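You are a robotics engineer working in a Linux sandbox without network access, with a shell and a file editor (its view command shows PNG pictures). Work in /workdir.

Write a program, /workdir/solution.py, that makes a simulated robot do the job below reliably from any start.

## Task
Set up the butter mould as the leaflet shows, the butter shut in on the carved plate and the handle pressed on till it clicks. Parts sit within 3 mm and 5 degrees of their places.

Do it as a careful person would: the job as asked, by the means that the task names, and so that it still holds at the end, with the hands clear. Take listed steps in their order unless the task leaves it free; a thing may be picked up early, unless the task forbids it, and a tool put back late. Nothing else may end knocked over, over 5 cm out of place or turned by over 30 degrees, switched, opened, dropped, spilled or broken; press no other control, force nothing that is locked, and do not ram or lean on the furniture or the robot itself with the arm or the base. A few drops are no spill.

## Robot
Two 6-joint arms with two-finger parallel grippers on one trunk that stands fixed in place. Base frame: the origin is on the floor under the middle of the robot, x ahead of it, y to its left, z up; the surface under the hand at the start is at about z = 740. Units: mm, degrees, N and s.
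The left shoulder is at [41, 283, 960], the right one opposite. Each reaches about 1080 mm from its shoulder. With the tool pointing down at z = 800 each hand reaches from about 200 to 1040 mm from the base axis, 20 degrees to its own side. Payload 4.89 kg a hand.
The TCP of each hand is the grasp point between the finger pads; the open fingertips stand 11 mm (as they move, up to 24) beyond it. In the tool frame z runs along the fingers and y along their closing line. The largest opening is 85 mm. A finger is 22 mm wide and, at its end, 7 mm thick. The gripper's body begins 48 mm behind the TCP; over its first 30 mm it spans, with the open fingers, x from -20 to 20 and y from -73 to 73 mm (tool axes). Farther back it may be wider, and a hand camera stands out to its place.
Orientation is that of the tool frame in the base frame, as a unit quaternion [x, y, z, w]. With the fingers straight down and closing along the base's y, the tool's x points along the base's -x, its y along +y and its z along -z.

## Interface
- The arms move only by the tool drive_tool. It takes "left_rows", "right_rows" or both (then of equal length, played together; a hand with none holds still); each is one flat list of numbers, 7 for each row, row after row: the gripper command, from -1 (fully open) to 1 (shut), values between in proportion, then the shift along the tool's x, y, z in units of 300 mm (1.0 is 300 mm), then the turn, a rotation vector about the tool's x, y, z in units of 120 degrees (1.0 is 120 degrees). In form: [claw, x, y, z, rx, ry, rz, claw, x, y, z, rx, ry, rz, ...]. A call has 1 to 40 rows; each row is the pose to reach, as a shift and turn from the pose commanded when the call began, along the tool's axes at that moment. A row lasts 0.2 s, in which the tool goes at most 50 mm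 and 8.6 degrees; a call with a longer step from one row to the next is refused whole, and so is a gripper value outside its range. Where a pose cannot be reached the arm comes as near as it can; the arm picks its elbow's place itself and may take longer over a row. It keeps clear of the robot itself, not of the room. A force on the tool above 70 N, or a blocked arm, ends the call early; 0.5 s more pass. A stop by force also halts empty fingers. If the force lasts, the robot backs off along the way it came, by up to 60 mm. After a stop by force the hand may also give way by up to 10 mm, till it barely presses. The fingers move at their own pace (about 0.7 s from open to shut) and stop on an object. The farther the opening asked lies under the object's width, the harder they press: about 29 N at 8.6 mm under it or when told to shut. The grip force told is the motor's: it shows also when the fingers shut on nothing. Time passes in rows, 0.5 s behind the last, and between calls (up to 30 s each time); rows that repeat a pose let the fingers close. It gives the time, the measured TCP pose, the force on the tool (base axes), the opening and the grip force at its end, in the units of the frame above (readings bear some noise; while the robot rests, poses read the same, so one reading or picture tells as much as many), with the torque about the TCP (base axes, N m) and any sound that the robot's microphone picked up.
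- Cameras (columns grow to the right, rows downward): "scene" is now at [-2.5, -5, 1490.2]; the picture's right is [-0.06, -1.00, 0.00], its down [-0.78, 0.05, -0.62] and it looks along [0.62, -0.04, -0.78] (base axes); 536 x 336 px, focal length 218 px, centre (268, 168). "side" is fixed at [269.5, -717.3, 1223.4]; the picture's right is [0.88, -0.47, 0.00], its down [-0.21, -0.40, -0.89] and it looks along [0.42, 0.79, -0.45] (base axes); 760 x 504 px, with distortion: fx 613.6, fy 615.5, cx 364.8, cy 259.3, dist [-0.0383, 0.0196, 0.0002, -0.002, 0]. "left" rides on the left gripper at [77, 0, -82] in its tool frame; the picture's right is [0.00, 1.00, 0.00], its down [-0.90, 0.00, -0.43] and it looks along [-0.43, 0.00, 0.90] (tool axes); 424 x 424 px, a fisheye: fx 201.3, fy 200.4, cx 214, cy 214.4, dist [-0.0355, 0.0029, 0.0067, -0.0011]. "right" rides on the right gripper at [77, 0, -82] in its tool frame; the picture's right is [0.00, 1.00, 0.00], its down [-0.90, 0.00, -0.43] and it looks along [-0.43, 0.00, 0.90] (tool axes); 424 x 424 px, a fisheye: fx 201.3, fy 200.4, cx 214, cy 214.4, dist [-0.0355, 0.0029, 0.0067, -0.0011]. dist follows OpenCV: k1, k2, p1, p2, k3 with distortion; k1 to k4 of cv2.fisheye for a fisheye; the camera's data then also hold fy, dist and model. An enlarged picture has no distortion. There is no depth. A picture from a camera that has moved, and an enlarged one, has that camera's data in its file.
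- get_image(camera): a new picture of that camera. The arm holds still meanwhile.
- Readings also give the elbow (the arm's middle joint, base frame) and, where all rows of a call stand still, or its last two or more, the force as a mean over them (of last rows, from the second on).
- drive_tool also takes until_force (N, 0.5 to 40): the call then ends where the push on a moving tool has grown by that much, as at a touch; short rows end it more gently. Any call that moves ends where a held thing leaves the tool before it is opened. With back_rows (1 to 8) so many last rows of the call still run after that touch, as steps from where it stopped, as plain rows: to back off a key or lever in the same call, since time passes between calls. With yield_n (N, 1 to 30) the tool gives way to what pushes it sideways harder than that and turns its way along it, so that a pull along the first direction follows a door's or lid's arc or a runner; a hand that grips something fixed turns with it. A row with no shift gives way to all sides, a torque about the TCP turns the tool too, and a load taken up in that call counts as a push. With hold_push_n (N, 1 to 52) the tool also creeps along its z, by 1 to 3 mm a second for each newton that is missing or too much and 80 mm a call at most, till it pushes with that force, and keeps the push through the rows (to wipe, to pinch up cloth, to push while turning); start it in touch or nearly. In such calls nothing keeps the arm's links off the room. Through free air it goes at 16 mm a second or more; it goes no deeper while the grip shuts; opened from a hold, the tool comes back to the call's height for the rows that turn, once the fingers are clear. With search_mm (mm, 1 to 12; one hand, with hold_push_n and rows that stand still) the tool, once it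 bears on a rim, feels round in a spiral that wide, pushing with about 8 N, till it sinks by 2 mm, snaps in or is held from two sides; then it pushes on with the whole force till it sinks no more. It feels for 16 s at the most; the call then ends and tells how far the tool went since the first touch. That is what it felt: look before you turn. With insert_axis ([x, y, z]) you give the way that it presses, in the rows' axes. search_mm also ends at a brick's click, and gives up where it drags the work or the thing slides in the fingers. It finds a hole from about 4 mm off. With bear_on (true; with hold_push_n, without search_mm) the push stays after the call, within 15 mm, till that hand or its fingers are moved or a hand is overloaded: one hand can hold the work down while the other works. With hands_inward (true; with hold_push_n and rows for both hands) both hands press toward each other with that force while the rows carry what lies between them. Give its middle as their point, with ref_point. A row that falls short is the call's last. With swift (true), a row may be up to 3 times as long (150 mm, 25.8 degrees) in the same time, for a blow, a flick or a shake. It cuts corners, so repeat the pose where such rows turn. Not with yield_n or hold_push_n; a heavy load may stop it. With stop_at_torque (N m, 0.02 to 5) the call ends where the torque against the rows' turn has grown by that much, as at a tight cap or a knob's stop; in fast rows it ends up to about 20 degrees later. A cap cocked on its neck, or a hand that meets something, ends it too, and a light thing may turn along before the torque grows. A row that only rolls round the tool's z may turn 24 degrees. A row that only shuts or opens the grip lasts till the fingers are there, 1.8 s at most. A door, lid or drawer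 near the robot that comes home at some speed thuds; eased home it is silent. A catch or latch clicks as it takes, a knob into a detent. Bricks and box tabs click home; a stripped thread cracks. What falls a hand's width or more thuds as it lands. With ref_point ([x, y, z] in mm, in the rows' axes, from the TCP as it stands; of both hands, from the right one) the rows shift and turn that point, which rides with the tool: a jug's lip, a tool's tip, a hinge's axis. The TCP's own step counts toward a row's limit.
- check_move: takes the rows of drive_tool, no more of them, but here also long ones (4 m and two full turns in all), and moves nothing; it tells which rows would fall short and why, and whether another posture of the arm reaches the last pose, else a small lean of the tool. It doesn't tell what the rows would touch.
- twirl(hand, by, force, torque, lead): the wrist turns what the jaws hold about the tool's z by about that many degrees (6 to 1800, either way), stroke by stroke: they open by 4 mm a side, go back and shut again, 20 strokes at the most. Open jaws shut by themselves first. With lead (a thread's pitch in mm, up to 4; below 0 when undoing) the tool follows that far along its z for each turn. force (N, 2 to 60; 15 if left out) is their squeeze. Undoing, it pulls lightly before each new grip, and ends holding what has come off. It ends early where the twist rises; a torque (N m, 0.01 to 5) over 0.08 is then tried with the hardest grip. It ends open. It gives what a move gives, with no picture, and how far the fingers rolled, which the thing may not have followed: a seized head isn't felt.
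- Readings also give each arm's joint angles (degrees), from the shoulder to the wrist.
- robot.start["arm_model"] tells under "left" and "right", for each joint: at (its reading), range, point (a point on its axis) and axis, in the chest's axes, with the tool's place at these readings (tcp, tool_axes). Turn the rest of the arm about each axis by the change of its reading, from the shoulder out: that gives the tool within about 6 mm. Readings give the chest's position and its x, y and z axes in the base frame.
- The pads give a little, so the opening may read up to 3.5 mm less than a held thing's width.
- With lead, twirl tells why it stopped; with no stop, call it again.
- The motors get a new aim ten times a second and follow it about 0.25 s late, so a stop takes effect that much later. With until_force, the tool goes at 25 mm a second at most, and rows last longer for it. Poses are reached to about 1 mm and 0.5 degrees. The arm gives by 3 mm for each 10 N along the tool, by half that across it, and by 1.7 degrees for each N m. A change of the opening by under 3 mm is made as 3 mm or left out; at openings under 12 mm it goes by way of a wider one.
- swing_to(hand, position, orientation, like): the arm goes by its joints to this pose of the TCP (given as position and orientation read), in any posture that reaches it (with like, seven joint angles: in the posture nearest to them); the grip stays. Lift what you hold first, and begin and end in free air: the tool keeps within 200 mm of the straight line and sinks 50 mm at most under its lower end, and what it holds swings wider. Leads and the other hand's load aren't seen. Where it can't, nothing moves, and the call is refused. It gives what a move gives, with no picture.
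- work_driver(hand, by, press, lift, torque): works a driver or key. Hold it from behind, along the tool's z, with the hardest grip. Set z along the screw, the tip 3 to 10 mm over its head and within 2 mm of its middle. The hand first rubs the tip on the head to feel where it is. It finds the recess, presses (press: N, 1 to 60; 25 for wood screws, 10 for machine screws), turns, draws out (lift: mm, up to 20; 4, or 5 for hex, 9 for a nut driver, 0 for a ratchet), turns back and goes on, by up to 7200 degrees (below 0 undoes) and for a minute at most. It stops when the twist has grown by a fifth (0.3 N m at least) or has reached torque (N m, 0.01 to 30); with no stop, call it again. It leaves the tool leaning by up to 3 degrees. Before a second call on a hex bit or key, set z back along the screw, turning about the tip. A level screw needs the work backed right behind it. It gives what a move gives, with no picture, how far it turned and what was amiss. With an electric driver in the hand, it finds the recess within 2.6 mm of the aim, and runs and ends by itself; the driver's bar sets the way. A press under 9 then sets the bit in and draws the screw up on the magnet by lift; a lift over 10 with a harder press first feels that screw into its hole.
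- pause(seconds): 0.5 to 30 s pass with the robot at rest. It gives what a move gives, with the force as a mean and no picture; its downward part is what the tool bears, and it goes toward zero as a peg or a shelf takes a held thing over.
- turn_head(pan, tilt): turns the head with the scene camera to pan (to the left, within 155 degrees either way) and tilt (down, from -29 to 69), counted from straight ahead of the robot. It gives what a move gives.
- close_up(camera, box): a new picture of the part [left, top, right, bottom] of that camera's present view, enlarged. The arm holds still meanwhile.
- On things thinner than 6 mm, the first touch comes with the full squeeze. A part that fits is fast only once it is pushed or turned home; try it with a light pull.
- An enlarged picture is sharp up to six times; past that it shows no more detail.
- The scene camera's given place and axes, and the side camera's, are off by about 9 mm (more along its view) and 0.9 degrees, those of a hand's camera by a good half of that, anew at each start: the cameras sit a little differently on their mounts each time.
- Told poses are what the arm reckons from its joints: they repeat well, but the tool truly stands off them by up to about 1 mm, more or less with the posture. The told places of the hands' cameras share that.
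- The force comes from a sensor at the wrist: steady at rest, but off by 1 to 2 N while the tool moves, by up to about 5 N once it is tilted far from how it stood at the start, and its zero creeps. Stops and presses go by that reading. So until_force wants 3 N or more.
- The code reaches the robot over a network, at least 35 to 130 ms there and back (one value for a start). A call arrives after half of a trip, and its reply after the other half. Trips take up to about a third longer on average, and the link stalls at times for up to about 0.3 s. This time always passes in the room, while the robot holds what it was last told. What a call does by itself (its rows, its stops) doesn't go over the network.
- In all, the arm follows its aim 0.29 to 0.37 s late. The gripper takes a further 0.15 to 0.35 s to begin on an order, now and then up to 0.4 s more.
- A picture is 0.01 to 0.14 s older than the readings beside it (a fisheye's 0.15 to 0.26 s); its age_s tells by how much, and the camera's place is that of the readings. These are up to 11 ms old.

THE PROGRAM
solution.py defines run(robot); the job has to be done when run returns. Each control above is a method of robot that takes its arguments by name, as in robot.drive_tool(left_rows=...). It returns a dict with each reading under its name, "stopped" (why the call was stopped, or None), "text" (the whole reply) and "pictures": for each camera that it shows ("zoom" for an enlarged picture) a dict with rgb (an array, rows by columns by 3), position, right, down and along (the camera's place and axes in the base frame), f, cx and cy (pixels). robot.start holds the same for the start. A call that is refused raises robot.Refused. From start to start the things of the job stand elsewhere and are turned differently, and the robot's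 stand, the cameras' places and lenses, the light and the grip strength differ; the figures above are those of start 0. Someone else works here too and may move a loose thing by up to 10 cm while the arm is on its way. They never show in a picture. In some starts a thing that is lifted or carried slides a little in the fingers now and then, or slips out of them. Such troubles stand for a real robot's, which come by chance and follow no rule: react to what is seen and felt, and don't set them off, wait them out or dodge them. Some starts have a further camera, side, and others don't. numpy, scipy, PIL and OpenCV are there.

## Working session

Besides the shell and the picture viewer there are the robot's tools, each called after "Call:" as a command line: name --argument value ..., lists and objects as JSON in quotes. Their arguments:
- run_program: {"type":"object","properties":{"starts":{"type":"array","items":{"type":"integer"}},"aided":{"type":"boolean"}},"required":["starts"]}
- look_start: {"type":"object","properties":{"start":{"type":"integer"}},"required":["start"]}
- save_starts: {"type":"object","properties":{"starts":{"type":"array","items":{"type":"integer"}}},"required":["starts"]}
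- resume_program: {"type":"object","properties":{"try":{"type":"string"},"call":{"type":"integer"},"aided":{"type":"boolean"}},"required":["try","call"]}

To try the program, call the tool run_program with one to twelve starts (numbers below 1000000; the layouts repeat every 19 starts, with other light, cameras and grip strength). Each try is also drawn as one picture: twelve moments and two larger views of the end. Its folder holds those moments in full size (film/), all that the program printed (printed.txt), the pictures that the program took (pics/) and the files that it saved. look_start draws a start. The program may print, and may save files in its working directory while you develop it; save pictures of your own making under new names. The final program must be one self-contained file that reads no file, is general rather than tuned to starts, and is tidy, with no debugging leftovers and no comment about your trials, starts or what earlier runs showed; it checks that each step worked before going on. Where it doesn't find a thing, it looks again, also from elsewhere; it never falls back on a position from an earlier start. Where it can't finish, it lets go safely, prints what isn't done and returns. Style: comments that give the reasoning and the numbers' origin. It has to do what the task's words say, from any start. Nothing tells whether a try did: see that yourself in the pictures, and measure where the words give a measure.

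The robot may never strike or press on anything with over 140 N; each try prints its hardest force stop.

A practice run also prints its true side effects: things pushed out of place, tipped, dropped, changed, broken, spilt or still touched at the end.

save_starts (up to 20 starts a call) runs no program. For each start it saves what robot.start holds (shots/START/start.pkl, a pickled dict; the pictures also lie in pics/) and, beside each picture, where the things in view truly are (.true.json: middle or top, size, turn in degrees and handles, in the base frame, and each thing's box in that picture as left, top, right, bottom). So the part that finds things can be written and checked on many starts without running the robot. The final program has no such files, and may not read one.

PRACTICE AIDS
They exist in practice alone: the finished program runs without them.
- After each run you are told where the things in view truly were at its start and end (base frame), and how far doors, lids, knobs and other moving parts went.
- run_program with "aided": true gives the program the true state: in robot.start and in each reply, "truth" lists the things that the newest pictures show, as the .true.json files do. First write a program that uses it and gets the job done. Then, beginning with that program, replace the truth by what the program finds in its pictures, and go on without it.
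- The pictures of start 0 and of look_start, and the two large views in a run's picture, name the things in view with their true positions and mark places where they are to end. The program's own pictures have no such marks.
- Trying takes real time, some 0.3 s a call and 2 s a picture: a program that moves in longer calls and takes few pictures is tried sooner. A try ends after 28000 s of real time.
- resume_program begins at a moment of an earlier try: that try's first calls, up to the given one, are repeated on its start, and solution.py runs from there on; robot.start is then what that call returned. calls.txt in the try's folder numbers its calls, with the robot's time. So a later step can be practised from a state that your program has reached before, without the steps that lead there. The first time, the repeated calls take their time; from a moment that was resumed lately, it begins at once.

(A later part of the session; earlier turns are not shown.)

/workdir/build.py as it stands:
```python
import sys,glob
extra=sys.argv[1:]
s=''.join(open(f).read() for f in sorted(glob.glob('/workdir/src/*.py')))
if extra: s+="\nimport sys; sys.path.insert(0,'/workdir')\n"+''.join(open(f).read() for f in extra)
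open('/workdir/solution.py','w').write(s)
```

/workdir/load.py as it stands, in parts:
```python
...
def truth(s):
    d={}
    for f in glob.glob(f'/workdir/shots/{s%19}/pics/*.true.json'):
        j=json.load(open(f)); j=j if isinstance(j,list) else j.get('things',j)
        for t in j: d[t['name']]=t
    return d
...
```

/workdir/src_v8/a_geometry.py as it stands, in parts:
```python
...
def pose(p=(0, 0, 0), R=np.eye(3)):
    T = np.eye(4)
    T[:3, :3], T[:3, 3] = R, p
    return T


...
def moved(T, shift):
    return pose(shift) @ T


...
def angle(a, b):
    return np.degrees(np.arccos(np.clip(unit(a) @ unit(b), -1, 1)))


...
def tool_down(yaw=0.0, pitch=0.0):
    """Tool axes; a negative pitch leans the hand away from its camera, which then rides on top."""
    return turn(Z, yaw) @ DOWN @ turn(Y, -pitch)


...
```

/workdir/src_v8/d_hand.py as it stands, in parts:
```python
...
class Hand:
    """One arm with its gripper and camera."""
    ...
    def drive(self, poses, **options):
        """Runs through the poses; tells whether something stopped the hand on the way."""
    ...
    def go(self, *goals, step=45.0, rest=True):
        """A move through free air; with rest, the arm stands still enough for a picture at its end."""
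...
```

```bash
cd /workdir && for s in 0 7 3; do echo == $s; python3 - <<E
L=[l.split() for l in open('runs/043_start$s/grips.txt')]
air=[l for l in L if l[0]=='air']
print(' | '.join('%g>%s'%(float(l[2]),l[3]) for l in air))
for i,l in enumerate(L):
    if l[0]=='GRIP':
        o,p=L[i-2],L[i-1]
        print(l[1],'open %s>%s pre %s>%s'%(o[2],o[3],p[2],p[3]),'ask',l[3],'gap',l[4],'N',l[5],'dt',l[6],'STOP' if l[7]=='1' else '', '<<<<' if float(l[5])>5.5 or l[7]=='1' else '')
E
done | awk '/==|air|\|/ || /<<<</ || NR<60'
```

```text
== 0
24>24.3 | 85>85.1 | 69>69.2 | 47>47.1 | 42.4>42.0 | 10>10.1 | 85>85.1 | 69>69.2 | 47>47.1 | 42.4>42.4 | 24>24.3 | 85>84.7 | 69>68.8 | 47>46.7 | 42.4>42.8 | 24>23.9 | 85>84.7 | 69>68.8 | 47>46.7 | 42.4>42.8 | 10>10.1 | 85>84.7 | 69>68.8 | 47>46.7 | 42.4>42.8 | 24>23.9 | 85>85.1 | 69>69.2 | 47>47.1 | 42.4>42.0 | 0>0.0 | 85>85.1 | 69>69.2 | 47>47.1 | 42.4>42.4 | 24>24.3 | 85>85.1 | 69>69.2 | 47>47.1 | 42.4>42.4 | 69>69.2
w=45.0 open 55.45>55.3 pre 48.64>48.5 ask 42.40 gap 43.5 N 2.9 dt 1.4  
w=45.0 open 60.36>60.4 pre 48.58>48.5 ask 42.40 gap 43.5 N 2.7 dt 1.4  
w=45.0 open 61.11>61.6 pre 49.54>49.6 ask 42.40 gap 43.5 N 3.1 dt 1.4  
w=45.0 open 60.64>60.4 pre 48.95>49.6 ask 42.40 gap 43.5 N 3.4 dt 1.4  
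w=45.0 open 58.59>58.3 pre 48.73>48.5 ask 42.40 gap 43.5 N 2.6 dt 1.4  
w=45.0 open 56.26>56.4 pre 50.83>50.4 ask 42.40 gap 43.5 N 2.9 dt 1.4  
w=45.0 open 56.33>56.4 pre 48.52>48.5 ask 42.40 gap 43.5 N 2.1 dt 1.4  
w=45.0 open 53.55>53.6 pre 47.40>47.7 ask 42.40 gap 43.5 N 2.5 dt 1.4  
w=45.0 open 60.79>60.4 pre 49.91>50.4 ask 42.40 gap 43.5 N 2.8 dt 1.4  
w=45.0 open 53.59>53.6 pre 48.52>48.5 ask 42.40 gap 43.5 N 3.1 dt 1.4  
w=45.0 open 62.23>62.3 pre 50.86>50.4 ask 42.40 gap 43.5 N 3.1 dt 1.2  
w=45.0 open 64.45>64.4 pre 50.71>50.4 ask 42.40 gap 43.5 N 3.4 dt 1.3  
w=45.0 open 58.07>58.3 pre 50.60>50.4 ask 42.40 gap 43.5 N 2.5 dt 1.6  
w=45.0 open 53.98>54.3 pre 47.87>47.7 ask 42.40 gap 43.5 N 3.2 dt 1.4  
w=45.0 open 56.73>56.4 pre 49.09>49.6 ask 42.40 gap 43.5 N 2.2 dt 1.4  
w=45.0 open 61.42>61.6 pre 46.98>47.7 ask 42.40 gap 43.5 N 2.5 dt 1.4  
w=45.0 open 53.69>53.6 pre 49.17>49.6 ask 42.40 gap 43.5 N 2.7 dt 1.4  
w=45.0 open 58.26>58.3 pre 46.03>46.4 ask 42.40 gap 43.5 N 3.1 dt 1.7  
w=45.0 open 62.53>62.3 pre 47.30>47.7 ask 42.40 gap 43.5 N 2.7 dt 1.2  
w=45.0 open 63.57>63.6 pre 47.18>47.7 ask 42.40 gap 43.5 N 2.7 dt 1.2  
w=45.0 open 56.99>57.6 pre 49.84>49.6 ask 42.40 gap 43.5 N 2.8 dt 1.2  
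w=45.0 open 63.48>63.6 pre 47.63>47.7 ask 42.40 gap 43.5 N 3.4 dt 1.4  
w=45.0 open 59.64>59.7 pre 47.83>47.7 ask 42.40 gap 43.5 N 1.9 dt 1.4  
w=45.0 open 61.01>61.6 pre 46.13>46.4 ask 42.40 gap 43.5 N 2.6 dt 1.7  
w=45.0 open 59.14>59.7 pre 47.89>47.7 ask 42.40 gap 43.5 N 2.8 dt 1.2  
w=45.0 open 62.25>62.3 pre 47.40>47.7 ask 42.40 gap 43.5 N 2.6 dt 1.3  
w=45.0 open 54.59>54.3 pre 50.83>50.4 ask 42.40 gap 43.5 N 2.4 dt 1.3  
w=45.0 open 55.02>55.7 pre 50.69>50.4 ask 42.40 gap 43.5 N 3.0 dt 1.2  
w=45.0 open 53.43>53.6 pre 46.52>46.4 ask 42.40 gap 43.5 N 2.6 dt 1.7  
w=45.0 open 56.48>56.4 pre 49.20>49.6 ask 42.40 gap 43.5 N 2.8 dt 1.4  
w=45.0 open 64.92>65.5 pre 48.03>48.5 ask 42.40 gap 43.5 N 2.6 dt 1.3  
w=45.0 open 60.26>60.4 pre 46.48>46.4 ask 42.40 gap 43.5 N 2.7 dt 1.7  
w=45.0 open 61.93>62.3 pre 50.84>50.4 ask 42.40 gap 43.5 N 2.5 dt 1.4  
w=45.0 open 55.82>55.7 pre 47.87>47.7 ask 42.40 gap 43.5 N 2.2 dt 1.2  
w=45.0 open 64.90>65.5 pre 46.27>46.4 ask 42.40 gap 43.5 N 2.5 dt 1.2  
w=45.0 open 55.62>55.7 pre 49.66>49.6 ask 42.40 gap 43.5 N 2.7 dt 1.4  
w=45.0 open 60.43>60.4 pre 50.39>50.4 ask 42.40 gap 43.5 N 2.6 dt 1.4  
w=45.0 open 55.34>55.7 pre 48.02>48.5 ask 42.40 gap 43.5 N 3.0 dt 1.2  
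w=45.0 open 62.20>62.3 pre 50.00>50.4 ask 42.40 gap 43.5 N 2.6 dt 1.2  
w=45.0 open 62.54>62.3 pre 48.68>48.5 ask 42.40 gap 43.5 N 3.3 dt 1.4  
w=45.0 open 60.93>61.6 pre 48.41>48.5 ask 42.40 gap 43.5 N 3.3 dt 1.8  
w=45.0 open 64.83>65.5 pre 49.31>49.6 ask 42.40 gap 43.5 N 2.2 dt 1.4  
w=45.0 open 61.74>61.6 pre 50.72>50.4 ask 42.40 gap 43.5 N 3.0 dt 1.4  
w=45.0 open 56.12>56.4 pre 46.90>47.7 ask 42.40 gap 43.5 N 2.2 dt 1.4  
w=45.0 open 54.91>55.7 pre 48.84>49.6 ask 42.40 gap 43.5 N 2.5 dt 1.4  
w=45.0 open 58.71>58.3 pre 49.09>49.6 ask 42.40 gap 43.5 N 2.5 dt 1.4  
w=45.0 open 60.67>60.4 pre 48.05>48.5 ask 42.40 gap 43.5 N 2.6 dt 1.2  
w=45.0 open 54.39>54.3 pre 48.94>49.6 ask 42.40 gap 43.5 N 3.4 dt 1.5  
w=45.0 open 56.86>57.6 pre 46.64>46.4 ask 42.40 gap 43.5 N 3.0 dt 1.7  
w=45.0 open 58.06>58.3 pre 50.38>50.4 ask 42.40 gap 43.5 N 2.7 dt 1.4  
w=45.0 open 56.94>57.6 pre 46.39>46.4 ask 42.40 gap 43.5 N 2.9 dt 1.4  
w=45.0 open 61.62>61.6 pre 48.17>48.5 ask 42.40 gap 43.5 N 2.6 dt 1.2  
w=45.0 open 57.74>57.6 pre 48.00>48.5 ask 42.40 gap 43.5 N 2.1 dt 1.2  
w=45.0 open 56.43>56.4 pre 50.24>50.4 ask 42.40 gap 43.5 N 2.5 dt 1.4  
w=45.0 open 63.89>64.4 pre 46.31>46.4 ask 42.40 gap 43.5 N 3.1 dt 1.7  
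w=45.0 open 63.97>64.4 pre 50.09>50.4 ask 42.40 gap 43.5 N 2.3 dt 1.4  
w=45.0 open 53.48>53.6 pre 50.17>50.4 ask 42.40 gap 43.5 N 3.1 dt 1.4  
== 7
24>24.0 | 85>85.2 | 69>69.2 | 47>47.2 | 42.4>42.4 | 24>24.4 | 85>85.2 | 69>69.2 | 47>47.2 | 42.4>42.4 | 10>10.4 | 85>85.2 | 69>69.2 | 47>47.2 | 42.4>42.4 | 0>0.0 | 85>85.2 | 69>69.2 | 47>47.2 | 42.4>42.4 | 24>24.4 | 85>85.2 | 69>69.2 | 47>47.2 | 42.4>43.2 | 0>0.0 | 85>85.2 | 69>69.2 | 47>47.2 | 42.4>43.2 | 24>24.0 | 85>85.2 | 69>69.2 | 47>47.2 | 42.4>42.4 | 0>0.0 | 85>84.8 | 69>68.8 | 47>46.8 | 42.4>42.8 | 69>68.8
w=45.0 open 59.42>60.0 pre 49.98>50.0 ask 42.40 gap 42.4 N 0.1 dt 2.1 STOP <<<<
w=41.4 open 59.94>60.4 pre 43.21>43.2 ask 38.80 gap 38.8 N 5.9 dt 1.0  <<<<
w=41.4 open 58.45>58.4 pre 43.94>44.4 ask 38.80 gap 41.6 N 0.1 dt 2.0 STOP <<<<
w=39.0 open 54.40>54.8 pre 42.30>42.8 ask 36.40 gap 46.4 N 0.1 dt 1.7 STOP <<<<
w=39.0 open 56.66>56.8 pre 40.07>40.0 ask 36.40 gap 38.8 N 0.3 dt 2.3 STOP <<<<
w=36.6 open 54.79>55.2 pre 38.94>39.2 ask 34.00 gap 36.9 N 0.1 dt 2.1 STOP <<<<
== 3
10>10.0 | 85>85.2 | 69>69.2 | 47>47.2 | 42.4>42.0 | 24>24.1 | 85>85.2 | 69>69.2 | 47>47.2 | 42.4>42.0 | 0>0.0 | 85>85.2 | 69>69.2 | 47>47.2 | 42.4>42.4 | 10>10.4 | 85>85.2 | 69>69.2 | 47>47.2 | 42.4>42.4 | 10>10.4 | 85>85.2 | 69>69.2 | 47>47.2 | 42.4>42.4 | 0>0.0 | 85>85.2 | 69>69.2 | 47>47.2 | 42.4>42.4 | 10>10.4 | 85>84.8 | 69>68.8 | 47>46.8 | 42.4>42.8 | 24>24.1 | 85>85.2 | 69>69.2 | 47>47.2 | 42.4>42.4 | 69>69.2
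```

```bash
cd /workdir && grep -v '^air' runs/043_start7/grips.txt | awk '{printf "%s;  ", $0; if ($1=="GRIP"||$1=="again"||$1=="probe") print ""}' | head -130; grep GRIP runs/043_start0/grips.txt | awk '{print $5}' | sort | uniq -c;  grep GRIP runs/043_start3/grips.txt | awk '{print $5}' | sort | uniq -c
```

```text
open 68.80 59.42 60.0 0.1 1.2 0;  pre 60.00 49.98 50.0 0.0 1.3 0;  GRIP w=45.0 50.00 42.40 42.4 0.1 2.1 1;  
again 42.40 42.40 42.4 0.2 0.9 0;  
open 42.40 53.45 53.2 0.0 1.2 0;  pre 53.20 46.10 46.4 0.0 1.3 0;  GRIP w=43.8 46.40 41.20 41.2 0.1 1.3 0;  
open 41.20 51.24 51.1 0.0 1.3 0;  pre 51.10 44.15 44.4 0.0 1.3 0;  GRIP w=42.6 44.40 40.00 40.4 0.7 1.1 0;  
open 40.40 57.99 58.4 0.1 1.2 0;  pre 58.40 47.33 47.6 0.1 1.3 0;  GRIP w=41.4 47.60 38.80 39.6 3.5 1.2 0;  
open 39.60 59.94 60.4 0.0 1.3 0;  pre 60.40 43.21 43.2 0.0 1.3 0;  GRIP w=41.4 43.20 38.80 38.8 5.9 1.0 0;  
open 38.80 49.98 50.0 0.1 1.3 0;  pre 50.00 45.02 44.8 0.1 1.1 0;  GRIP w=41.4 44.80 38.80 39.6 2.6 1.2 0;  
open 39.60 57.53 57.6 0.1 1.3 0;  pre 57.60 45.37 45.6 0.0 1.3 0;  GRIP w=41.4 45.60 38.80 39.6 3.8 1.2 0;  
open 39.60 59.48 59.2 0.1 1.3 0;  pre 59.20 46.99 47.2 0.0 1.3 0;  GRIP w=41.4 47.20 38.80 39.2 3.4 1.2 0;  
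open 39.20 58.45 58.4 0.0 1.3 0;  pre 58.40 43.94 44.4 0.0 1.2 0;  GRIP w=41.4 44.40 38.80 41.6 0.1 2.0 1;  
again 41.60 38.80 38.4 0.0 1.5 0;  
open 38.40 50.07 50.4 0.0 1.3 0;  pre 50.40 45.37 45.6 0.1 1.0 0;  GRIP w=40.2 45.60 37.60 37.6 1.1 1.3 0;  
open 37.60 54.40 54.8 0.1 1.5 0;  pre 54.80 42.30 42.8 0.2 1.2 0;  GRIP w=39.0 42.80 36.40 46.4 0.1 1.7 1;  
again 46.40 36.40 37.2 2.1 0.8 0;  
open 37.20 56.66 56.8 0.0 1.3 0;  pre 56.80 40.07 40.0 0.1 1.3 0;  GRIP w=39.0 40.00 36.40 38.8 0.3 2.3 1;  
again 38.80 36.40 36.0 0.1 0.5 1;  
open 36.00 50.88 50.8 0.1 2.1 0;  pre 50.80 40.34 40.8 0.1 1.1 0;  GRIP w=37.8 40.80 35.20 35.2 2.2 1.2 0;  
open 35.20 51.87 52.0 0.0 1.3 0;  pre 52.00 42.92 43.2 0.1 1.2 0;  GRIP w=37.8 43.20 35.20 35.6 0.9 1.3 0;  
open 35.60 54.79 55.2 0.0 1.3 0;  pre 55.20 38.94 39.2 0.1 1.2 0;  GRIP w=36.6 39.20 34.00 36.9 0.1 2.1 1;  
again 36.90 34.00 34.0 0.2 0.8 0;  
open 34.00 47.07 46.8 0.1 1.3 0;  pre 46.80 37.13 36.9 0.1 1.2 0;  GRIP w=35.4 36.90 32.80 33.2 1.6 1.1 0;  
open 33.20 54.26 54.5 0.1 1.3 0;  pre 54.50 41.03 41.2 0.0 1.2 0;  GRIP w=35.4 41.20 32.80 33.5 0.7 1.3 0;  
open 33.50 49.08 49.6 0.1 1.3 0;  pre 49.60 36.09 36.4 0.0 1.2 0;  GRIP w=34.2 36.40 31.60 32.8 4.2 1.1 0;  
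open 32.80 47.73 47.6 0.0 1.3 0;  pre 47.60 36.91 36.4 0.2 1.2 0;  GRIP w=34.2 36.40 31.60 32.8 4.0 1.7 0;  
open 32.80 52.96 53.6 0.0 1.2 0;  pre 53.60 39.22 39.6 0.0 1.3 0;  GRIP w=34.2 39.60 31.60 32.8 3.5 1.3 0;  
open 32.80 54.11 54.5 0.2 1.2 0;  pre 54.50 37.48 37.6 0.1 1.3 0;  GRIP w=34.2 37.60 31.60 32.8 4.2 1.3 0;  
open 32.80 49.45 49.6 0.1 1.2 0;  pre 49.60 36.22 36.4 0.0 1.3 0;  GRIP w=34.2 36.40 31.60 32.5 4.3 1.1 0;  
open 32.50 42.42 42.4 0.0 1.0 0;  pre 42.40 37.35 37.6 0.1 1.1 0;  GRIP w=34.2 37.60 31.60 32.8 4.0 1.2 0;  
open 32.80 42.57 42.4 0.0 1.3 0;  pre 42.40 36.41 36.4 0.0 1.3 0;  GRIP w=34.2 36.40 31.60 32.8 4.0 1.0 0;  
open 32.80 46.34 46.4 0.1 1.3 0;  pre 46.40 39.62 39.6 0.1 1.2 0;  GRIP w=34.2 39.60 31.60 32.5 4.0 1.1 0;  
open 32.50 43.44 43.6 0.0 1.3 0;  pre 43.60 37.84 37.6 0.1 1.2 0;  GRIP w=34.2 37.60 31.60 32.8 3.6 1.1 0;  
open 32.80 52.06 52.4 0.1 1.3 0;  pre 52.40 39.38 39.6 0.0 1.2 0;  GRIP w=34.2 39.60 31.60 32.5 3.7 1.3 0;  
open 32.50 48.84 49.6 0.0 1.4 0;  pre 49.60 37.73 37.6 0.0 1.4 0;  GRIP w=34.2 37.60 31.60 32.8 3.7 1.1 0;  
open 32.80 43.65 43.6 0.0 1.2 0;  pre 43.60 35.93 36.4 0.0 1.3 0;  GRIP w=34.2 36.40 31.60 32.8 3.8 1.2 0;  
open 32.80 50.81 50.4 0.1 1.3 0;  pre 50.40 36.91 36.4 0.2 1.5 0;  GRIP w=34.2 36.40 31.60 32.8 3.9 1.2 0;  
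open 32.80 43.88 43.6 0.1 1.3 0;  pre 43.60 40.05 40.4 0.1 1.5 0;  GRIP w=34.2 40.40 31.60 32.8 3.9 1.2 0;  
open 32.80 50.58 50.4 0.0 1.3 0;  pre 50.40 36.72 36.4 0.1 1.2 0;  GRIP w=34.2 36.40 31.60 32.8 4.3 1.1 0;  
open 32.80 44.18 44.4 0.1 1.3 0;  pre 44.40 35.32 35.6 0.1 1.2 0;  GRIP w=34.2 35.60 31.60 32.8 4.0 1.5 0;  
open 32.80 42.42 42.4 0.0 1.3 0;  pre 42.40 35.37 35.6 0.0 1.2 0;  GRIP w=34.2 35.60 31.60 32.8 3.6 1.5 0;  
open 32.80 53.05 53.6 0.2 1.3 0;  pre 53.60 36.88 36.4 0.1 1.3 0;  GRIP w=34.2 36.40 31.60 32.8 3.6 1.2 0;  
open 32.80 49.54 49.6 0.0 1.5 0;  pre 49.60 37.58 37.6 0.1 1.2 0;  GRIP w=34.2 37.60 31.60 32.8 3.8 1.3 0;  
open 32.80 45.02 45.6 0.1 1.3 0;  pre 45.60 39.69 39.6 0.1 1.2 0;  GRIP w=34.2 39.60 31.60 32.8 3.7 1.3 0;  
open 32.80 46.81 46.4 0.1 1.2 0;  pre 46.40 37.37 37.6 0.1 1.3 0;  GRIP w=34.2 37.60 31.60 32.8 4.2 1.3 0;  
open 32.80 42.59 42.4 0.0 1.3 0;  pre 42.40 37.66 37.6 0.0 1.1 0;  GRIP w=34.2 37.60 31.60 32.8 3.6 1.2 0;  
open 32.80 47.94 48.4 0.2 1.3 0;  pre 48.40 36.51 36.4 0.2 1.3 0;  GRIP w=34.2 36.40 31.60 32.8 3.7 1.2 0;  
open 32.80 52.64 52.4 0.1 1.5 0;  pre 52.40 37.99 38.4 0.1 1.3 0;  GRIP w=34.2 38.40 31.60 32.5 4.1 1.0 0;  
open 32.50 43.49 43.6 0.2 1.3 0;  pre 43.60 35.21 35.6 0.1 1.2 0;  GRIP w=34.2 35.60 31.60 32.8 4.1 1.5 0;  
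open 32.80 48.08 48.4 0.1 1.3 0;  pre 48.40 36.77 36.4 0.0 1.2 0;  GRIP w=34.2 36.40 31.60 32.8 3.7 1.1 0;  
open 32.80 44.74 44.4 0.1 1.3 0;  pre 44.40 38.22 38.4 0.1 1.2 0;  GRIP w=34.2 38.40 31.60 32.8 4.1 1.3 0;  
open 32.80 49.09 49.6 0.0 1.3 0;  pre 49.60 35.46 35.6 0.1 1.2 0;  GRIP w=34.2 35.60 31.60 32.8 3.9 1.5 0;  
open 32.80 48.14 48.4 0.0 1.3 0;  pre 48.40 38.54 38.4 0.0 1.2 0;  GRIP w=34.2 38.40 31.60 32.8 3.4 1.3 0;  
open 32.80 43.26 43.6 0.1 1.5 0;  pre 43.60 39.08 39.6 0.1 1.2 0;  GRIP w=34.2 39.60 31.60 32.8 4.0 1.1 0;  
open 32.80 49.46 49.6 0.0 1.4 0;  pre 49.60 35.31 35.6 0.0 1.3 0;  GRIP w=34.2 35.60 31.60 32.8 4.1 1.5 0;  
open 32.80 51.71 51.6 0.0 1.2 0;  pre 51.60 37.52 37.6 0.0 1.3 0;  GRIP w=34.2 37.60 31.60 32.8 3.7 1.1 0;  
open 32.80 44.91 45.6 0.1 1.2 0;  pre 45.60 37.84 37.6 0.2 1.3 0;  GRIP w=34.2 37.60 31.60 32.8 4.4 1.3 0;  
open 32.80 47.92 48.4 0.0 1.2 0;  pre 48.40 35.23 35.6 0.1 1.3 0;  GRIP w=34.2 35.60 31.60 32.8 3.7 1.4 0;  
open 32.80 46.26 46.4 0.0 1.1 0;  pre 46.40 35.54 35.6 0.1 1.3 0;  GRIP w=34.2 35.60 31.60 32.8 3.7 1.5 0;  
open 32.80 42.53 42.4 0.1 1.0 0;  pre 42.40 38.37 38.4 0.1 1.3 0;  GRIP w=34.2 38.40 31.60 32.8 3.9 1.2 0;  
open 32.80 42.76 42.4 0.0 1.3 0;  pre 42.40 37.06 37.6 0.0 1.1 0;  GRIP w=34.2 37.60 31.60 32.8 3.8 1.2 0;  
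open 32.80 45.10 45.6 0.1 1.3 0;  pre 45.60 35.96 36.4 0.2 1.3 0;  GRIP w=34.2 36.40 31.60 32.5 4.0 1.2 0;  
open 32.50 47.05 47.6 0.1 1.3 0;  pre 47.60 37.89 38.4 0.0 1.3 0;  GRIP w=34.2 38.40 31.60 32.8 3.4 1.0 0;  
open 32.80 43.65 43.6 0.0 1.3 0;  pre 43.60 36.25 36.4 0.0 1.2 0;  GRIP w=34.2 36.40 31.60 32.8 3.9 1.1 0;  
open 32.80 53.63 53.6 0.1 1.2 0;  pre 53.60 36.68 36.4 0.0 1.3 0;  GRIP w=34.2 36.40 31.60 32.8 3.9 1.3 0;  
open 32.80 49.66 49.6 0.0 1.5 0;  pre 49.60 39.37 39.6 0.0 1.0 0;  GRIP w=34.2 39.60 31.60 32.5 3.9 1.1 0;  
open 32.50 53.85 54.5 0.0 1.2 0;  pre 54.50 37.68 37.6 0.0 1.3 0;  GRIP w=34.2 37.60 31.60 32.8 4.0 1.1 0;  
open 32.80 50.87 51.6 0.0 1.2 0;  pre 51.60 40.09 40.4 0.1 1.3 0;  GRIP w=34.2 40.40 31.60 32.5 3.6 1.2 0;  
open 32.50 45.32 45.6 0.0 1.3 0;  pre 45.60 40.18 40.4 0.0 1.3 0;  GRIP w=34.2 40.40 31.60 32.5 3.6 1.2 0;  
open 32.50 45.28 45.6 0.1 1.3 0;  pre 45.60 36.37 36.4 0.0 1.1 0;  GRIP w=34.2 36.40 31.60 32.5 3.8 1.0 0;  
open 32.50 53.26 53.6 0.1 1.3 0;  pre 53.60 39.56 39.6 0.0 1.3 0;  GRIP w=34.2 39.60 31.60 32.8 3.7 1.2 0;  
open 32.80 46.18 46.4 0.1 1.3 0;  pre 46.40 39.72 39.6 0.1 1.3 0;  GRIP w=34.2 39.60 31.60 32.8 4.0 1.2 0;  
open 32.80 43.93 44.4 0.0 1.3 0;  pre 44.40 36.82 36.4 0.1 1.2 0;  GRIP w=34.2 36.40 31.60 32.8 4.3 1.3 0;  
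open 32.80 53.20 53.6 0.1 1.3 0;  pre 53.60 38.75 38.4 0.0 1.2 0;  GRIP w=34.2 38.40 31.60 32.8 3.6 1.3 0;  
open 32.80 48.14 48.4 0.1 1.3 0;  pre 48.40 36.58 36.4 0.1 1.2 0;  GRIP w=34.2 36.40 31.60 32.8 4.4 1.1 0;  
open 32.80 51.48 51.6 0.0 1.2 0;  pre 51.60 36.60 36.4 0.1 1.3 0;  GRIP w=34.2 36.40 31.60 32.5 4.4 1.3 0;  
open 32.50 45.21 45.6 0.1 1.4 0;  pre 45.60 37.47 37.6 0.0 1.3 0;  GRIP w=34.2 37.60 31.60 32.8 3.9 1.3 0;  
open 32.80 48.20 48.4 0.0 1.2 0;  pre 48.40 40.12 40.4 0.0 1.3 0;  GRIP w=34.2 40.40 31.60 32.8 3.7 1.3 0;  
open 32.80 54.01 54.5 0.0 1.2 0;  pre 54.50 36.43 36.4 0.0 1.3 0;  GRIP w=34.2 36.40 31.60 32.5 3.7 1.0 0;  
open 32.50 45.46 45.6 0.0 1.3 0;  pre 45.60 37.27 37.6 0.1 1.3 0;  GRIP w=34.2 37.60 31.60 32.8 4.1 1.2 0;  
open 32.80 51.53 51.6 0.1 1.3 0;  pre 51.60 38.70 38.4 0.1 1.3 0;  GRIP w=34.2 38.40 31.60 32.8 3.5 1.2 0;  
open 32.80 49.82 49.6 0.0 1.3 0;  pre 49.60 37.61 37.6 0.1 1.3 0;  GRIP w=34.2 37.60 31.60 32.8 4.1 1.2 0;  
open 32.80 52.90 53.6 0.1 1.3 0;  pre 53.60 38.17 38.4 0.0 1.2 0;  GRIP w=34.2 38.40 31.60 32.8 4.1 1.3 0;  
open 32.80 52.92 53.6 0.0 1.3 0;  pre 53.60 37.47 37.6 0.1 1.4 0;  GRIP w=34.2 37.60 31.60 32.5 3.4 1.1 0;  
open 32.50 43.56 43.6 0.1 1.7 0;  pre 43.60 36.53 36.4 0.0 1.2 0;  GRIP w=34.2 36.40 31.60 32.5 3.5 1.1 0;  
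open 32.50 47.70 47.6 0.1 1.3 0;  pre 47.60 39.62 39.6 0.1 1.2 0;  GRIP w=34.2 39.60 31.60 32.8 4.4 1.3 0;  
open 32.80 47.24 47.6 0.0 1.5 0;  pre 47.60 39.38 39.6 0.0 1.2 0;  GRIP w=34.2 39.60 31.60 32.8 3.8 1.3 0;  
open 32.80 46.35 46.4 0.0 1.2 0;  pre 46.40 35.67 35.6 0.0 1.1 0;  GRIP w=34.2 35.60 31.60 32.8 3.8 1.5 0;  
open 32.80 46.91 47.6 0.0 1.2 0;  pre 47.60 35.80 35.6 0.1 1.3 0;  GRIP w=34.2 35.60 31.60 32.8 3.8 1.5 0;  
open 32.80 49.37 49.6 0.1 1.2 0;  pre 49.60 39.58 39.6 0.0 1.1 0;  GRIP w=34.2 39.60 31.60 32.8 3.7 1.0 0;  
open 32.80 45.20 45.6 0.0 1.3 0;  pre 45.60 35.22 35.6 0.0 1.3 0;  GRIP w=34.2 35.60 31.60 32.8 3.2 1.4 0;  
open 32.80 50.74 50.4 0.0 1.3 0;  pre 50.40 37.72 37.6 0.1 1.3 0;  GRIP w=34.2 37.60 31.60 32.8 3.9 1.2 0;  
open 32.80 44.48 44.4 0.1 1.3 0;  pre 44.40 36.18 36.4 0.0 1.1 0;  GRIP w=34.2 36.40 31.60 32.8 4.0 1.1 0;  
open 32.80 52.17 52.4 0.1 1.5 0;  pre 52.40 37.33 37.6 0.1 1.2 0;  GRIP w=34.2 37.60 31.60 32.8 3.9 1.3 0;  
open 32.80 50.62 50.4 0.1 1.3 0;  pre 50.40 35.74 35.6 0.1 1.3 0;  GRIP w=34.2 35.60 31.60 32.8 3.8 1.4 0;  
open 32.80 43.42 43.6 0.0 1.3 0;  pre 43.60 37.71 37.6 0.1 1.3 0;  GRIP w=34.2 37.60 31.60 32.8 4.2 1.2 0;  
open 32.80 47.25 47.6 0.1 1.3 0;  pre 47.60 39.11 39.6 0.0 1.3 0;  GRIP w=34.2 39.60 31.60 32.8 4.1 1.2 0;  
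 32.80 70.00 70.4 0.1 1.5 0;       90 43.5
     90 43.6
```

```bash
cd /workdir && cat > exp12.py <<'E'
def job(robot):
    rng=np.random.default_rng(int(abs(robot.start['right_position'][0]*10)))
    h=Hand(robot,'right'); out=open('grips.txt','w')
    def where():
        t=robot.truth['cold butter pat'][-1]; return pose(np.array(t['centre'])+(0,0,23.7),tool_down((t['yaw']+90)%180-90))
    def raw(ask,tag=''):
        g0=h.gap; c=robot.clock; h.asked=ask; s=h.drive([h.aim])
        print(tag,'%.2f %.2f %.1f %.1f %.1f %d'%(g0,ask,h.gap,h.squeeze,robot.clock-c,s),file=out,flush=True); return s
    h.go(moved(where(),90*Z)); raw(69,'air')
    for k in range(3): robot.get_image(camera='right'); h.go(moved(where(),55*Z))
    robot.get_image(camera='right')
    h.go(where(),step=15)
    W=[45]
    for k in range(110):
        w=np.mean(W)
        if w<22: break
        raw(w+rng.uniform(8,16),'open')
        raw(w+rng.uniform(1.5,5),'pre')
        s=raw(w-rng.uniform(1.3,3.1),'GRIP w=%.2f'%w)
        if s or h.squeeze>7.5 or h.squeeze<0.5:
            a=w
            while True:
                raw(a+8,'open'); raw(a+4,'open'); a-=0.8; raw(a,'probe')
                if h.squeeze>0.9 or a<20: break
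            W=[h.gap+h.squeeze/2.3]
        else: W.append(h.gap+h.squeeze/2.3); W=W[-4:]
    raw(70); h.go(moved(h.aim,90*Z))
E
python3 build.py devrun.py exp12.py
```

```text
(no output)
```

Call:
run_program --starts '[0,6,7,3,12,15,16,19]' --aided true

```text
start 0: the program ran to its end; ended at 661 s after 462 calls; force stops 0; side effects: mould butter broken; picture: runs/044_start0/film.png
truly, at the start (base frame, mm): carved plate middle [576.0, -236.0, 761.0], turned -107.0 degrees; long mould side middle [545.0, 150.0, 786.0], turned -90.0 degrees; short mould end middle [670.0, 150.0, 780.0], turned -90.0 degrees; long mould side middle [605.0, 150.0, 786.0], turned -90.0 degrees; short mould end middle [730.0, 150.0, 780.0], turned -90.0 degrees; cold butter pat middle [447.0, -267.0, 757.0], turned -90.0 degrees; mould presser middle [728.0, -9.0, 771.0], turned -129.0 degrees; presser handle middle [693.0, -252.0, 773.0], turned -82.0 degrees; grooved marble slab middle [585.0, -50.0, 765.0], turned -90.0 degrees; butter board middle [635.0, -50.0, 752.0], turned -90.0 degrees
truly, at the end (base frame, mm): carved plate middle [576.0, -236.0, 761.0], turned -107.0 degrees; long mould side middle [545.0, 150.0, 786.0], turned -90.0 degrees; short mould end middle [670.0, 150.0, 780.0], turned -90.0 degrees; long mould side middle [605.0, 150.0, 786.0], turned -90.0 degrees; short mould end middle [730.0, 150.0, 780.0], turned -90.0 degrees; cold butter pat middle [445.0, -267.0, 757.0], turned -90.0 degrees; mould presser middle [728.0, -9.0, 771.0], turned -129.0 degrees; presser handle middle [693.0, -252.0, 773.0], turned -82.0 degrees; grooved marble slab middle [585.0, -50.0, 765.0], turned -90.0 degrees; butter board middle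 [635.0, -50.0, 752.0], turned -90.0 degrees

start 6: the program ran to its end; ended at 716 s after 555 calls; force stops 0; side effects: mould butter broken; picture: runs/044_start6/film.png
truly, at the start (base frame, mm): carved plate middle [607.0, -226.0, 761.0], turned -52.0 degrees; long mould side middle [645.0, 250.0, 786.0], turned -90.0 degrees; short mould end middle [770.0, 250.0, 780.0], turned -90.0 degrees; long mould side middle [705.0, 250.0, 786.0], turned -90.0 degrees; short mould end middle [830.0, 250.0, 780.0], turned -90.0 degrees; cold butter pat middle [715.0, -135.0, 769.0], turned -90.0 degrees; mould presser middle [833.0, -40.0, 771.0], turned -98.0 degrees; presser handle middle [829.0, 50.0, 773.0], turned 12.0 degrees; grooved marble slab middle [685.0, 50.0, 765.0], turned -90.0 degrees; butter board middle [735.0, 50.0, 752.0], turned -90.0 degrees
truly, at the end (base frame, mm): carved plate middle [607.0, -226.0, 761.0], turned -52.0 degrees; long mould side middle [645.0, 250.0, 786.0], turned -90.0 degrees; short mould end middle [770.0, 250.0, 780.0], turned -90.0 degrees; long mould side middle [705.0, 250.0, 786.0], turned -90.0 degrees; short mould end middle [830.0, 250.0, 780.0], turned -90.0 degrees; cold butter pat middle [713.0, -136.0, 769.0], turned -90.0 degrees; mould presser middle [833.0, -40.0, 771.0], turned -98.0 degrees; presser handle middle [829.0, 50.0, 773.0], turned 12.0 degrees; grooved marble slab middle [685.0, 50.0, 765.0], turned -90.0 degrees; butter board middle [735.0, 50.0, 752.0], turned -90.0 degrees; chocolate chimney middle [658.0, -158.0, 552.0], turned -90.0 degrees; peppermint stick middle [660.0, -235.0, 567.0], turned -90.0 degrees; pointed tree half middle [590.0, -218.0, 579.0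], turned -90.0 degrees; gingerbread roof panel middle [747.0, -198.0, 544.0], turned 0.0 degrees; gingerbread roof panel middle [857.0, -198.0, 544.0], turned 0.0 degrees; pastry board middle [730.0, 50.0, 534.0], turned -90.0 degrees

start 7: the program ran to its end; ended at 709 s after 552 calls; force stops 0; side effects: mould butter broken; picture: runs/044_start7/film.png
truly, at the start (base frame, mm): carved plate middle [749.0, -22.0, 761.0], turned 99.0 degrees; long mould side middle [595.0, 150.0, 786.0], turned -90.0 degrees; short mould end middle [720.0, 150.0, 780.0], turned -90.0 degrees; long mould side middle [655.0, 150.0, 786.0], turned -90.0 degrees; short mould end middle [780.0, 150.0, 780.0], turned -90.0 degrees; cold butter pat middle [492.0, -209.0, 757.0], turned 94.0 degrees; mould presser middle [560.0, -327.0, 771.0], turned 50.0 degrees; presser handle middle [665.0, -235.0, 773.0], turned -34.0 degrees; grooved marble slab middle [635.0, -50.0, 765.0], turned -90.0 degrees; butter board middle [685.0, -50.0, 752.0], turned -90.0 degrees; butter mould leaflet middle [1019.0, -126.0, 873.0], turned -92.0 degrees; linen top drawer middle [834.0, -665.0, 754.0], slid to 0.0 (shut 0.0, open 230.0)
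truly, at the end (base frame, mm): carved plate middle [749.0, -22.0, 761.0], turned 99.0 degrees; long mould side middle [595.0, 150.0, 786.0], turned -90.0 degrees; short mould end middle [720.0, 150.0, 780.0], turned -90.0 degrees; long mould side middle [655.0, 150.0, 786.0], turned -90.0 degrees; short mould end middle [780.0, 150.0, 780.0], turned -90.0 degrees; cold butter pat middle [487.0, -260.0, 757.0], turned 95.0 degrees; mould presser middle [560.0, -327.0, 771.0], turned 50.0 degrees; presser handle middle [665.0, -235.0, 773.0], turned -34.0 degrees; grooved marble slab middle [635.0, -50.0, 765.0], turned -90.0 degrees; butter board middle [685.0, -50.0, 752.0], turned -90.0 degrees
truly, parts that move: linen top drawer slides from 0 (shut) to 230 (open) mm: 0 at the start, 0 to 0 on the way, 0 at the end

start 3: the program ran to its end; ended at 682 s after 477 calls; force stops 0; side effects: mould butter broken; picture: runs/044_start3/film.png
truly, at the start (base frame, mm): carved plate middle [761.0, -299.0, 761.0], turned -34.0 degrees; long mould side middle [745.0, 150.0, 786.0], turned -90.0 degrees; short mould end middle [870.0, 150.0, 780.0], turned -90.0 degrees; long mould side middle [805.0, 150.0, 786.0], turned -90.0 degrees; short mould end middle [930.0, 150.0, 780.0], turned -90.0 degrees; cold butter pat middle [638.0, -160.0, 757.0], turned 104.0 degrees; mould presser middle [947.0, -268.0, 771.0], turned 120.0 degrees; presser handle middle [963.0, -173.0, 773.0], turned 47.0 degrees; grooved marble slab middle [785.0, -50.0, 765.0], turned -90.0 degrees; butter board middle [835.0, -50.0, 752.0], turned -90.0 degrees
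truly, at the end (base frame, mm): carved plate middle [761.0, -299.0, 761.0], turned -34.0 degrees; long mould side middle [745.0, 150.0, 786.0], turned -90.0 degrees; short mould end middle [870.0, 150.0, 780.0], turned -90.0 degrees; long mould side middle [805.0, 150.0, 786.0], turned -90.0 degrees; short mould end middle [930.0, 150.0, 780.0], turned -90.0 degrees; cold butter pat middle [635.0, -161.0, 757.0], turned 104.0 degrees; mould presser middle [947.0, -268.0, 771.0], turned 120.0 degrees; presser handle middle [963.0, -173.0, 773.0], turned 47.0 degrees; grooved marble slab middle [785.0, -50.0, 765.0], turned -90.0 degrees; butter board middle [835.0, -50.0, 752.0], turned -90.0 degrees; pastry board middle [830.0, -50.0, 534.0], turned -90.0 degrees; gingerbread figure middle [720.0, 153.0, 567.0], turned -90.0 degrees

start 12: the program ran to its end; ended at 709 s after 558 calls; force stops 0; side effects: none; picture: runs/044_start12/film.png
truly, at the start (base frame, mm): carved plate middle [631.0, -181.0, 761.0], turned 66.0 degrees; long mould side middle [645.0, 250.0, 786.0], turned -90.0 degrees; short mould end middle [770.0, 250.0, 780.0], turned -90.0 degrees; long mould side middle [705.0, 250.0, 786.0], turned -90.0 degrees; short mould end middle [830.0, 250.0, 780.0], turned -90.0 degrees; cold butter pat middle [731.0, -138.0, 769.0], turned 12.0 degrees; mould presser middle [853.0, -156.0, 771.0], turned -29.0 degrees; presser handle middle [572.0, 182.0, 761.0], turned -140.0 degrees; grooved marble slab middle [685.0, 50.0, 765.0], turned -90.0 degrees; butter board middle [735.0, 50.0, 752.0], turned -90.0 degrees
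truly, at the end (base frame, mm): carved plate middle [631.0, -181.0, 761.0], turned 66.0 degrees; long mould side middle [645.0, 250.0, 786.0], turned -90.0 degrees; short mould end middle [770.0, 250.0, 780.0], turned -90.0 degrees; long mould side middle [705.0, 250.0, 786.0], turned -90.0 degrees; short mould end middle [830.0, 250.0, 780.0], turned -90.0 degrees; cold butter pat middle [728.0, -140.0, 769.0], turned 12.0 degrees; mould presser middle [853.0, -156.0, 771.0], turned -29.0 degrees; presser handle middle [572.0, 182.0, 761.0], turned -140.0 degrees; grooved marble slab middle [685.0, 50.0, 765.0], turned -90.0 degrees; butter board middle [735.0, 50.0, 752.0], turned -90.0 degrees; butter mould leaflet middle [1070.0, 43.0, 873.0], turned -79.0 degrees; pastry board middle [730.0, 50.0, 534.0], turned -90.0 degrees

start 15: the program ran to its end; ended at 594 s after 468 calls; force stops 0; side effects: mould butter broken; picture: runs/044_start15/film.png
truly, at the start (base frame, mm): carved plate middle [507.0, -316.0, 761.0], turned 46.0 degrees; long mould side middle [545.0, 150.0, 786.0], turned -90.0 degrees; short mould end middle [670.0, 150.0, 780.0], turned -90.0 degrees; long mould side middle [605.0, 150.0, 786.0], turned -90.0 degrees; short mould end middle [730.0, 150.0, 780.0], turned -90.0 degrees; cold butter pat middle [617.0, -297.0, 769.0], turned 52.0 degrees; mould presser middle [553.0, -194.0, 771.0], turned -164.0 degrees; presser handle middle [763.0, -153.0, 773.0], turned -117.0 degrees; grooved marble slab middle [585.0, -50.0, 765.0], turned -90.0 degrees; butter board middle [635.0, -50.0, 752.0], turned -90.0 degrees
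truly, at the end (base frame, mm): carved plate middle [507.0, -316.0, 761.0], turned 46.0 degrees; long mould side middle [545.0, 150.0, 786.0], turned -90.0 degrees; short mould end middle [670.0, 150.0, 780.0], turned -90.0 degrees; long mould side middle [605.0, 150.0, 786.0], turned -90.0 degrees; short mould end middle [730.0, 150.0, 780.0], turned -90.0 degrees; cold butter pat middle [617.0, -297.0, 769.0], turned 52.0 degrees; mould presser middle [553.0, -194.0, 771.0], turned -164.0 degrees; presser handle middle [763.0, -153.0, 773.0], turned -117.0 degrees; grooved marble slab middle [585.0, -50.0, 765.0], turned -90.0 degrees; butter board middle [635.0, -50.0, 752.0], turned -90.0 degrees; butter mould leaflet middle [959.0, -103.0, 873.0], turned -84.0 degrees; grooved house base middle [670.0, -50.0, 543.0], turned -90.0 degrees; linen top drawer middle [784.0, -665.0, 754.0], slid to 0.0 (shut 0.0, open 230.0); pastry board middle [630.0, -50.0, 534.0], turned -90.0 degrees
truly, parts that move: linen top drawer slides from 0 (shut) to 230 (open) mm: 0 at the start, 0 to 0 on the way, 0 at the end; linen second drawer slides from 0 (shut) to 230 (open) mm: -0 at the start, -0 to -0 on the way, -0 at the end

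start 16: the program ran to its end; ended at 670 s after 477 calls; force stops 0; side effects: mould butter broken; picture: runs/044_start16/film.png
truly, at the start (base frame, mm): carved plate middle [977.0, -222.0, 761.0], turned 81.0 degrees; long mould side middle [745.0, 150.0, 786.0], turned -90.0 degrees; short mould end middle [870.0, 150.0, 780.0], turned -90.0 degrees; long mould side middle [805.0, 150.0, 786.0], turned -90.0 degrees; short mould end middle [930.0, 150.0, 780.0], turned -90.0 degrees; cold butter pat middle [856.0, -217.0, 769.0], turned -34.0 degrees; mould presser middle [728.0, -244.0, 771.0], turned 7.0 degrees; presser handle middle [828.0, -323.0, 773.0], turned 119.0 degrees; grooved marble slab middle [785.0, -50.0, 765.0], turned -90.0 degrees; butter board middle [835.0, -50.0, 752.0], turned -90.0 degrees
truly, at the end (base frame, mm): carved plate middle [977.0, -222.0, 761.0], turned 81.0 degrees; long mould side middle [745.0, 150.0, 786.0], turned -90.0 degrees; short mould end middle [870.0, 150.0, 780.0], turned -90.0 degrees; long mould side middle [805.0, 150.0, 786.0], turned -90.0 degrees; short mould end middle [930.0, 150.0, 780.0], turned -90.0 degrees; cold butter pat middle [854.0, -216.0, 769.0], turned -34.0 degrees; mould presser middle [728.0, -244.0, 771.0], turned 7.0 degrees; presser handle middle [828.0, -323.0, 773.0], turned 119.0 degrees; grooved marble slab middle [785.0, -50.0, 765.0], turned -90.0 degrees; butter board middle [835.0, -50.0, 752.0], turned -90.0 degrees; butter mould leaflet middle [1148.0, 7.0, 873.0], turned -94.0 degrees

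start 19: the program ran to its end; ended at 834 s after 621 calls; force stops 0; side effects: mould butter broken; picture: runs/044_start19/film.png
truly, at the start (base frame, mm): carved plate middle [576.0, -236.0, 761.0], turned -107.0 degrees; long mould side middle [545.0, 150.0, 786.0], turned -90.0 degrees; short mould end middle [670.0, 150.0, 780.0], turned -90.0 degrees; long mould side middle [605.0, 150.0, 786.0], turned -90.0 degrees; short mould end middle [730.0, 150.0, 780.0], turned -90.0 degrees; cold butter pat middle [447.0, -267.0, 757.0], turned -90.0 degrees; mould presser middle [728.0, -9.0, 771.0], turned -129.0 degrees; presser handle middle [693.0, -252.0, 773.0], turned -82.0 degrees; grooved marble slab middle [585.0, -50.0, 765.0], turned -90.0 degrees; butter board middle [635.0, -50.0, 752.0], turned -90.0 degrees
truly, at the end (base frame, mm): carved plate middle [576.0, -236.0, 761.0], turned -107.0 degrees; long mould side middle [545.0, 150.0, 786.0], turned -90.0 degrees; short mould end middle [670.0, 150.0, 780.0], turned -90.0 degrees; long mould side middle [605.0, 150.0, 786.0], turned -90.0 degrees; short mould end middle [730.0, 150.0, 780.0], turned -90.0 degrees; cold butter pat middle [444.0, -267.0, 757.0], turned -90.0 degrees; mould presser middle [728.0, -9.0, 771.0], turned -129.0 degrees; presser handle middle [693.0, -252.0, 773.0], turned -82.0 degrees; grooved marble slab middle [585.0, -50.0, 765.0], turned -90.0 degrees; butter board middle [635.0, -50.0, 752.0], turned -90.0 degrees
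```

```bash
cd /workdir && cat > /tmp/g.py <<'E'
import glob,numpy as np
R=[]
for f in sorted(glob.glob('runs/044_*/grips.txt')):
    L=[l.split() for l in open(f)]
    for i,l in enumerate(L):
        if l[0]=='GRIP':
            w=float(l[1][2:]); o,p=L[i-2],L[i-1]
            R.append((int(f.split('start')[1].split('/')[0]),w,float(o[3]),float(p[3]),float(l[3]),float(l[4]),float(l[5]),float(l[6]),int(l[7])))
R=np.array(R); print(len(R))
st,w,op,pre,ask,gap,F,dt,stop=R.T
bad=(stop>0)|(F>7.5)
print('bad',bad.sum())
depth=w-ask
ph=np.angle(np.exp(2j*np.pi*(op-ask))+np.exp(2j*np.pi*(pre-ask)))/2/np.pi
ph=(ph+0.35)%1-0.35   # lattice end minus ask
for d0 in np.arange(1.3,3.1,.2):
    s=(depth>=d0)&(depth<d0+.2)
    print('%.1f'%d0,' '.join('%2d/%2d'%((bad&s&(ph>=a)&(ph<a+.125)).sum(),(s&(ph>=a)&(ph<a+.125)).sum()) for a in np.arange(-.35,.64,.125)),' F',np.round(np.percentile(F[s&~bad],[10,50,90]),1), 'none',(s&~bad&(F<.5)).sum())
import matplotlib; matplotlib.use('Agg'); import matplotlib.pyplot as P
fig,A=P.subplots(1,3,figsize=(18,6))
ok=~bad&(F>=.5)
A[0].scatter(ph[ok],depth[ok],c=F[ok],s=15); A[0].scatter(ph[bad],depth[bad],c='r',marker='x'); A[0].set_xlabel('end-ask'); A[0].set_ylabel('w-ask')
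A[1].scatter((gap-ask)[ok],F[ok],c=ph[ok],s=15); A[1].set_xlabel('gap-ask'); A[1].set_ylabel('F')
A[2].scatter((w-gap)[ok],F[ok],c=ph[ok],s=15); A[2].set_xlabel('w-gap')
fig.savefig('v/a.png',dpi=80)
E
python3 /tmp/g.py
```

```text
880
bad 142
1.3  0/16  0/ 8  1/ 7  1/ 7  1/16  0/11  5/10  4/11  F [0.6 1.6 2.6] none 5
1.5  0/ 6  1/13  1/12  1/14  0/11  3/ 8  8/15  5/13  F [1.  1.9 2.8] none 4
1.7  2/10  1/16  0/15  1/10  2/ 7  7/18  7/11  2/10  F [1.6 2.2 3. ] none 0
1.9  0/12  0/18  1/18  1/12  1/14  7/13 10/18  4/13  F [1.9 2.5 3.2] none 3
2.1  2/13  0/16  0/15  0/ 8  2/11  3/ 8  6/ 7  2/10  F [2.1 2.8 3.6] none 2
2.3  1/15  0/13  0/14  0/ 8  1/12  6/16 10/14  4/12  F [2.1 3.2 4.3] none 1
2.5  1/13  0/17  1/12  0/11  1/13  2/12  3/17  1/13  F [2.8 3.5 4.5] none 2
2.7  2/ 8  0/ 8  1/13  0/10  1/15  1/ 9  5/16  3/12  F [2.8 3.6 4.8] none 2
2.9  1/ 8  0/16  0/16  0/13  0/ 9  0/ 8  2/12  3/11  F [3.1 4.2 5.2] none 1Traceback (most recent call last):
  File "/tmp/g.py", line 19, in <module>
    import matplotlib; matplotlib.use('Agg'); import matplotlib.pyplot as P
    ^^^^^^^^^^^^^^^^^
ModuleNotFoundError: No module named 'matplotlib'
```

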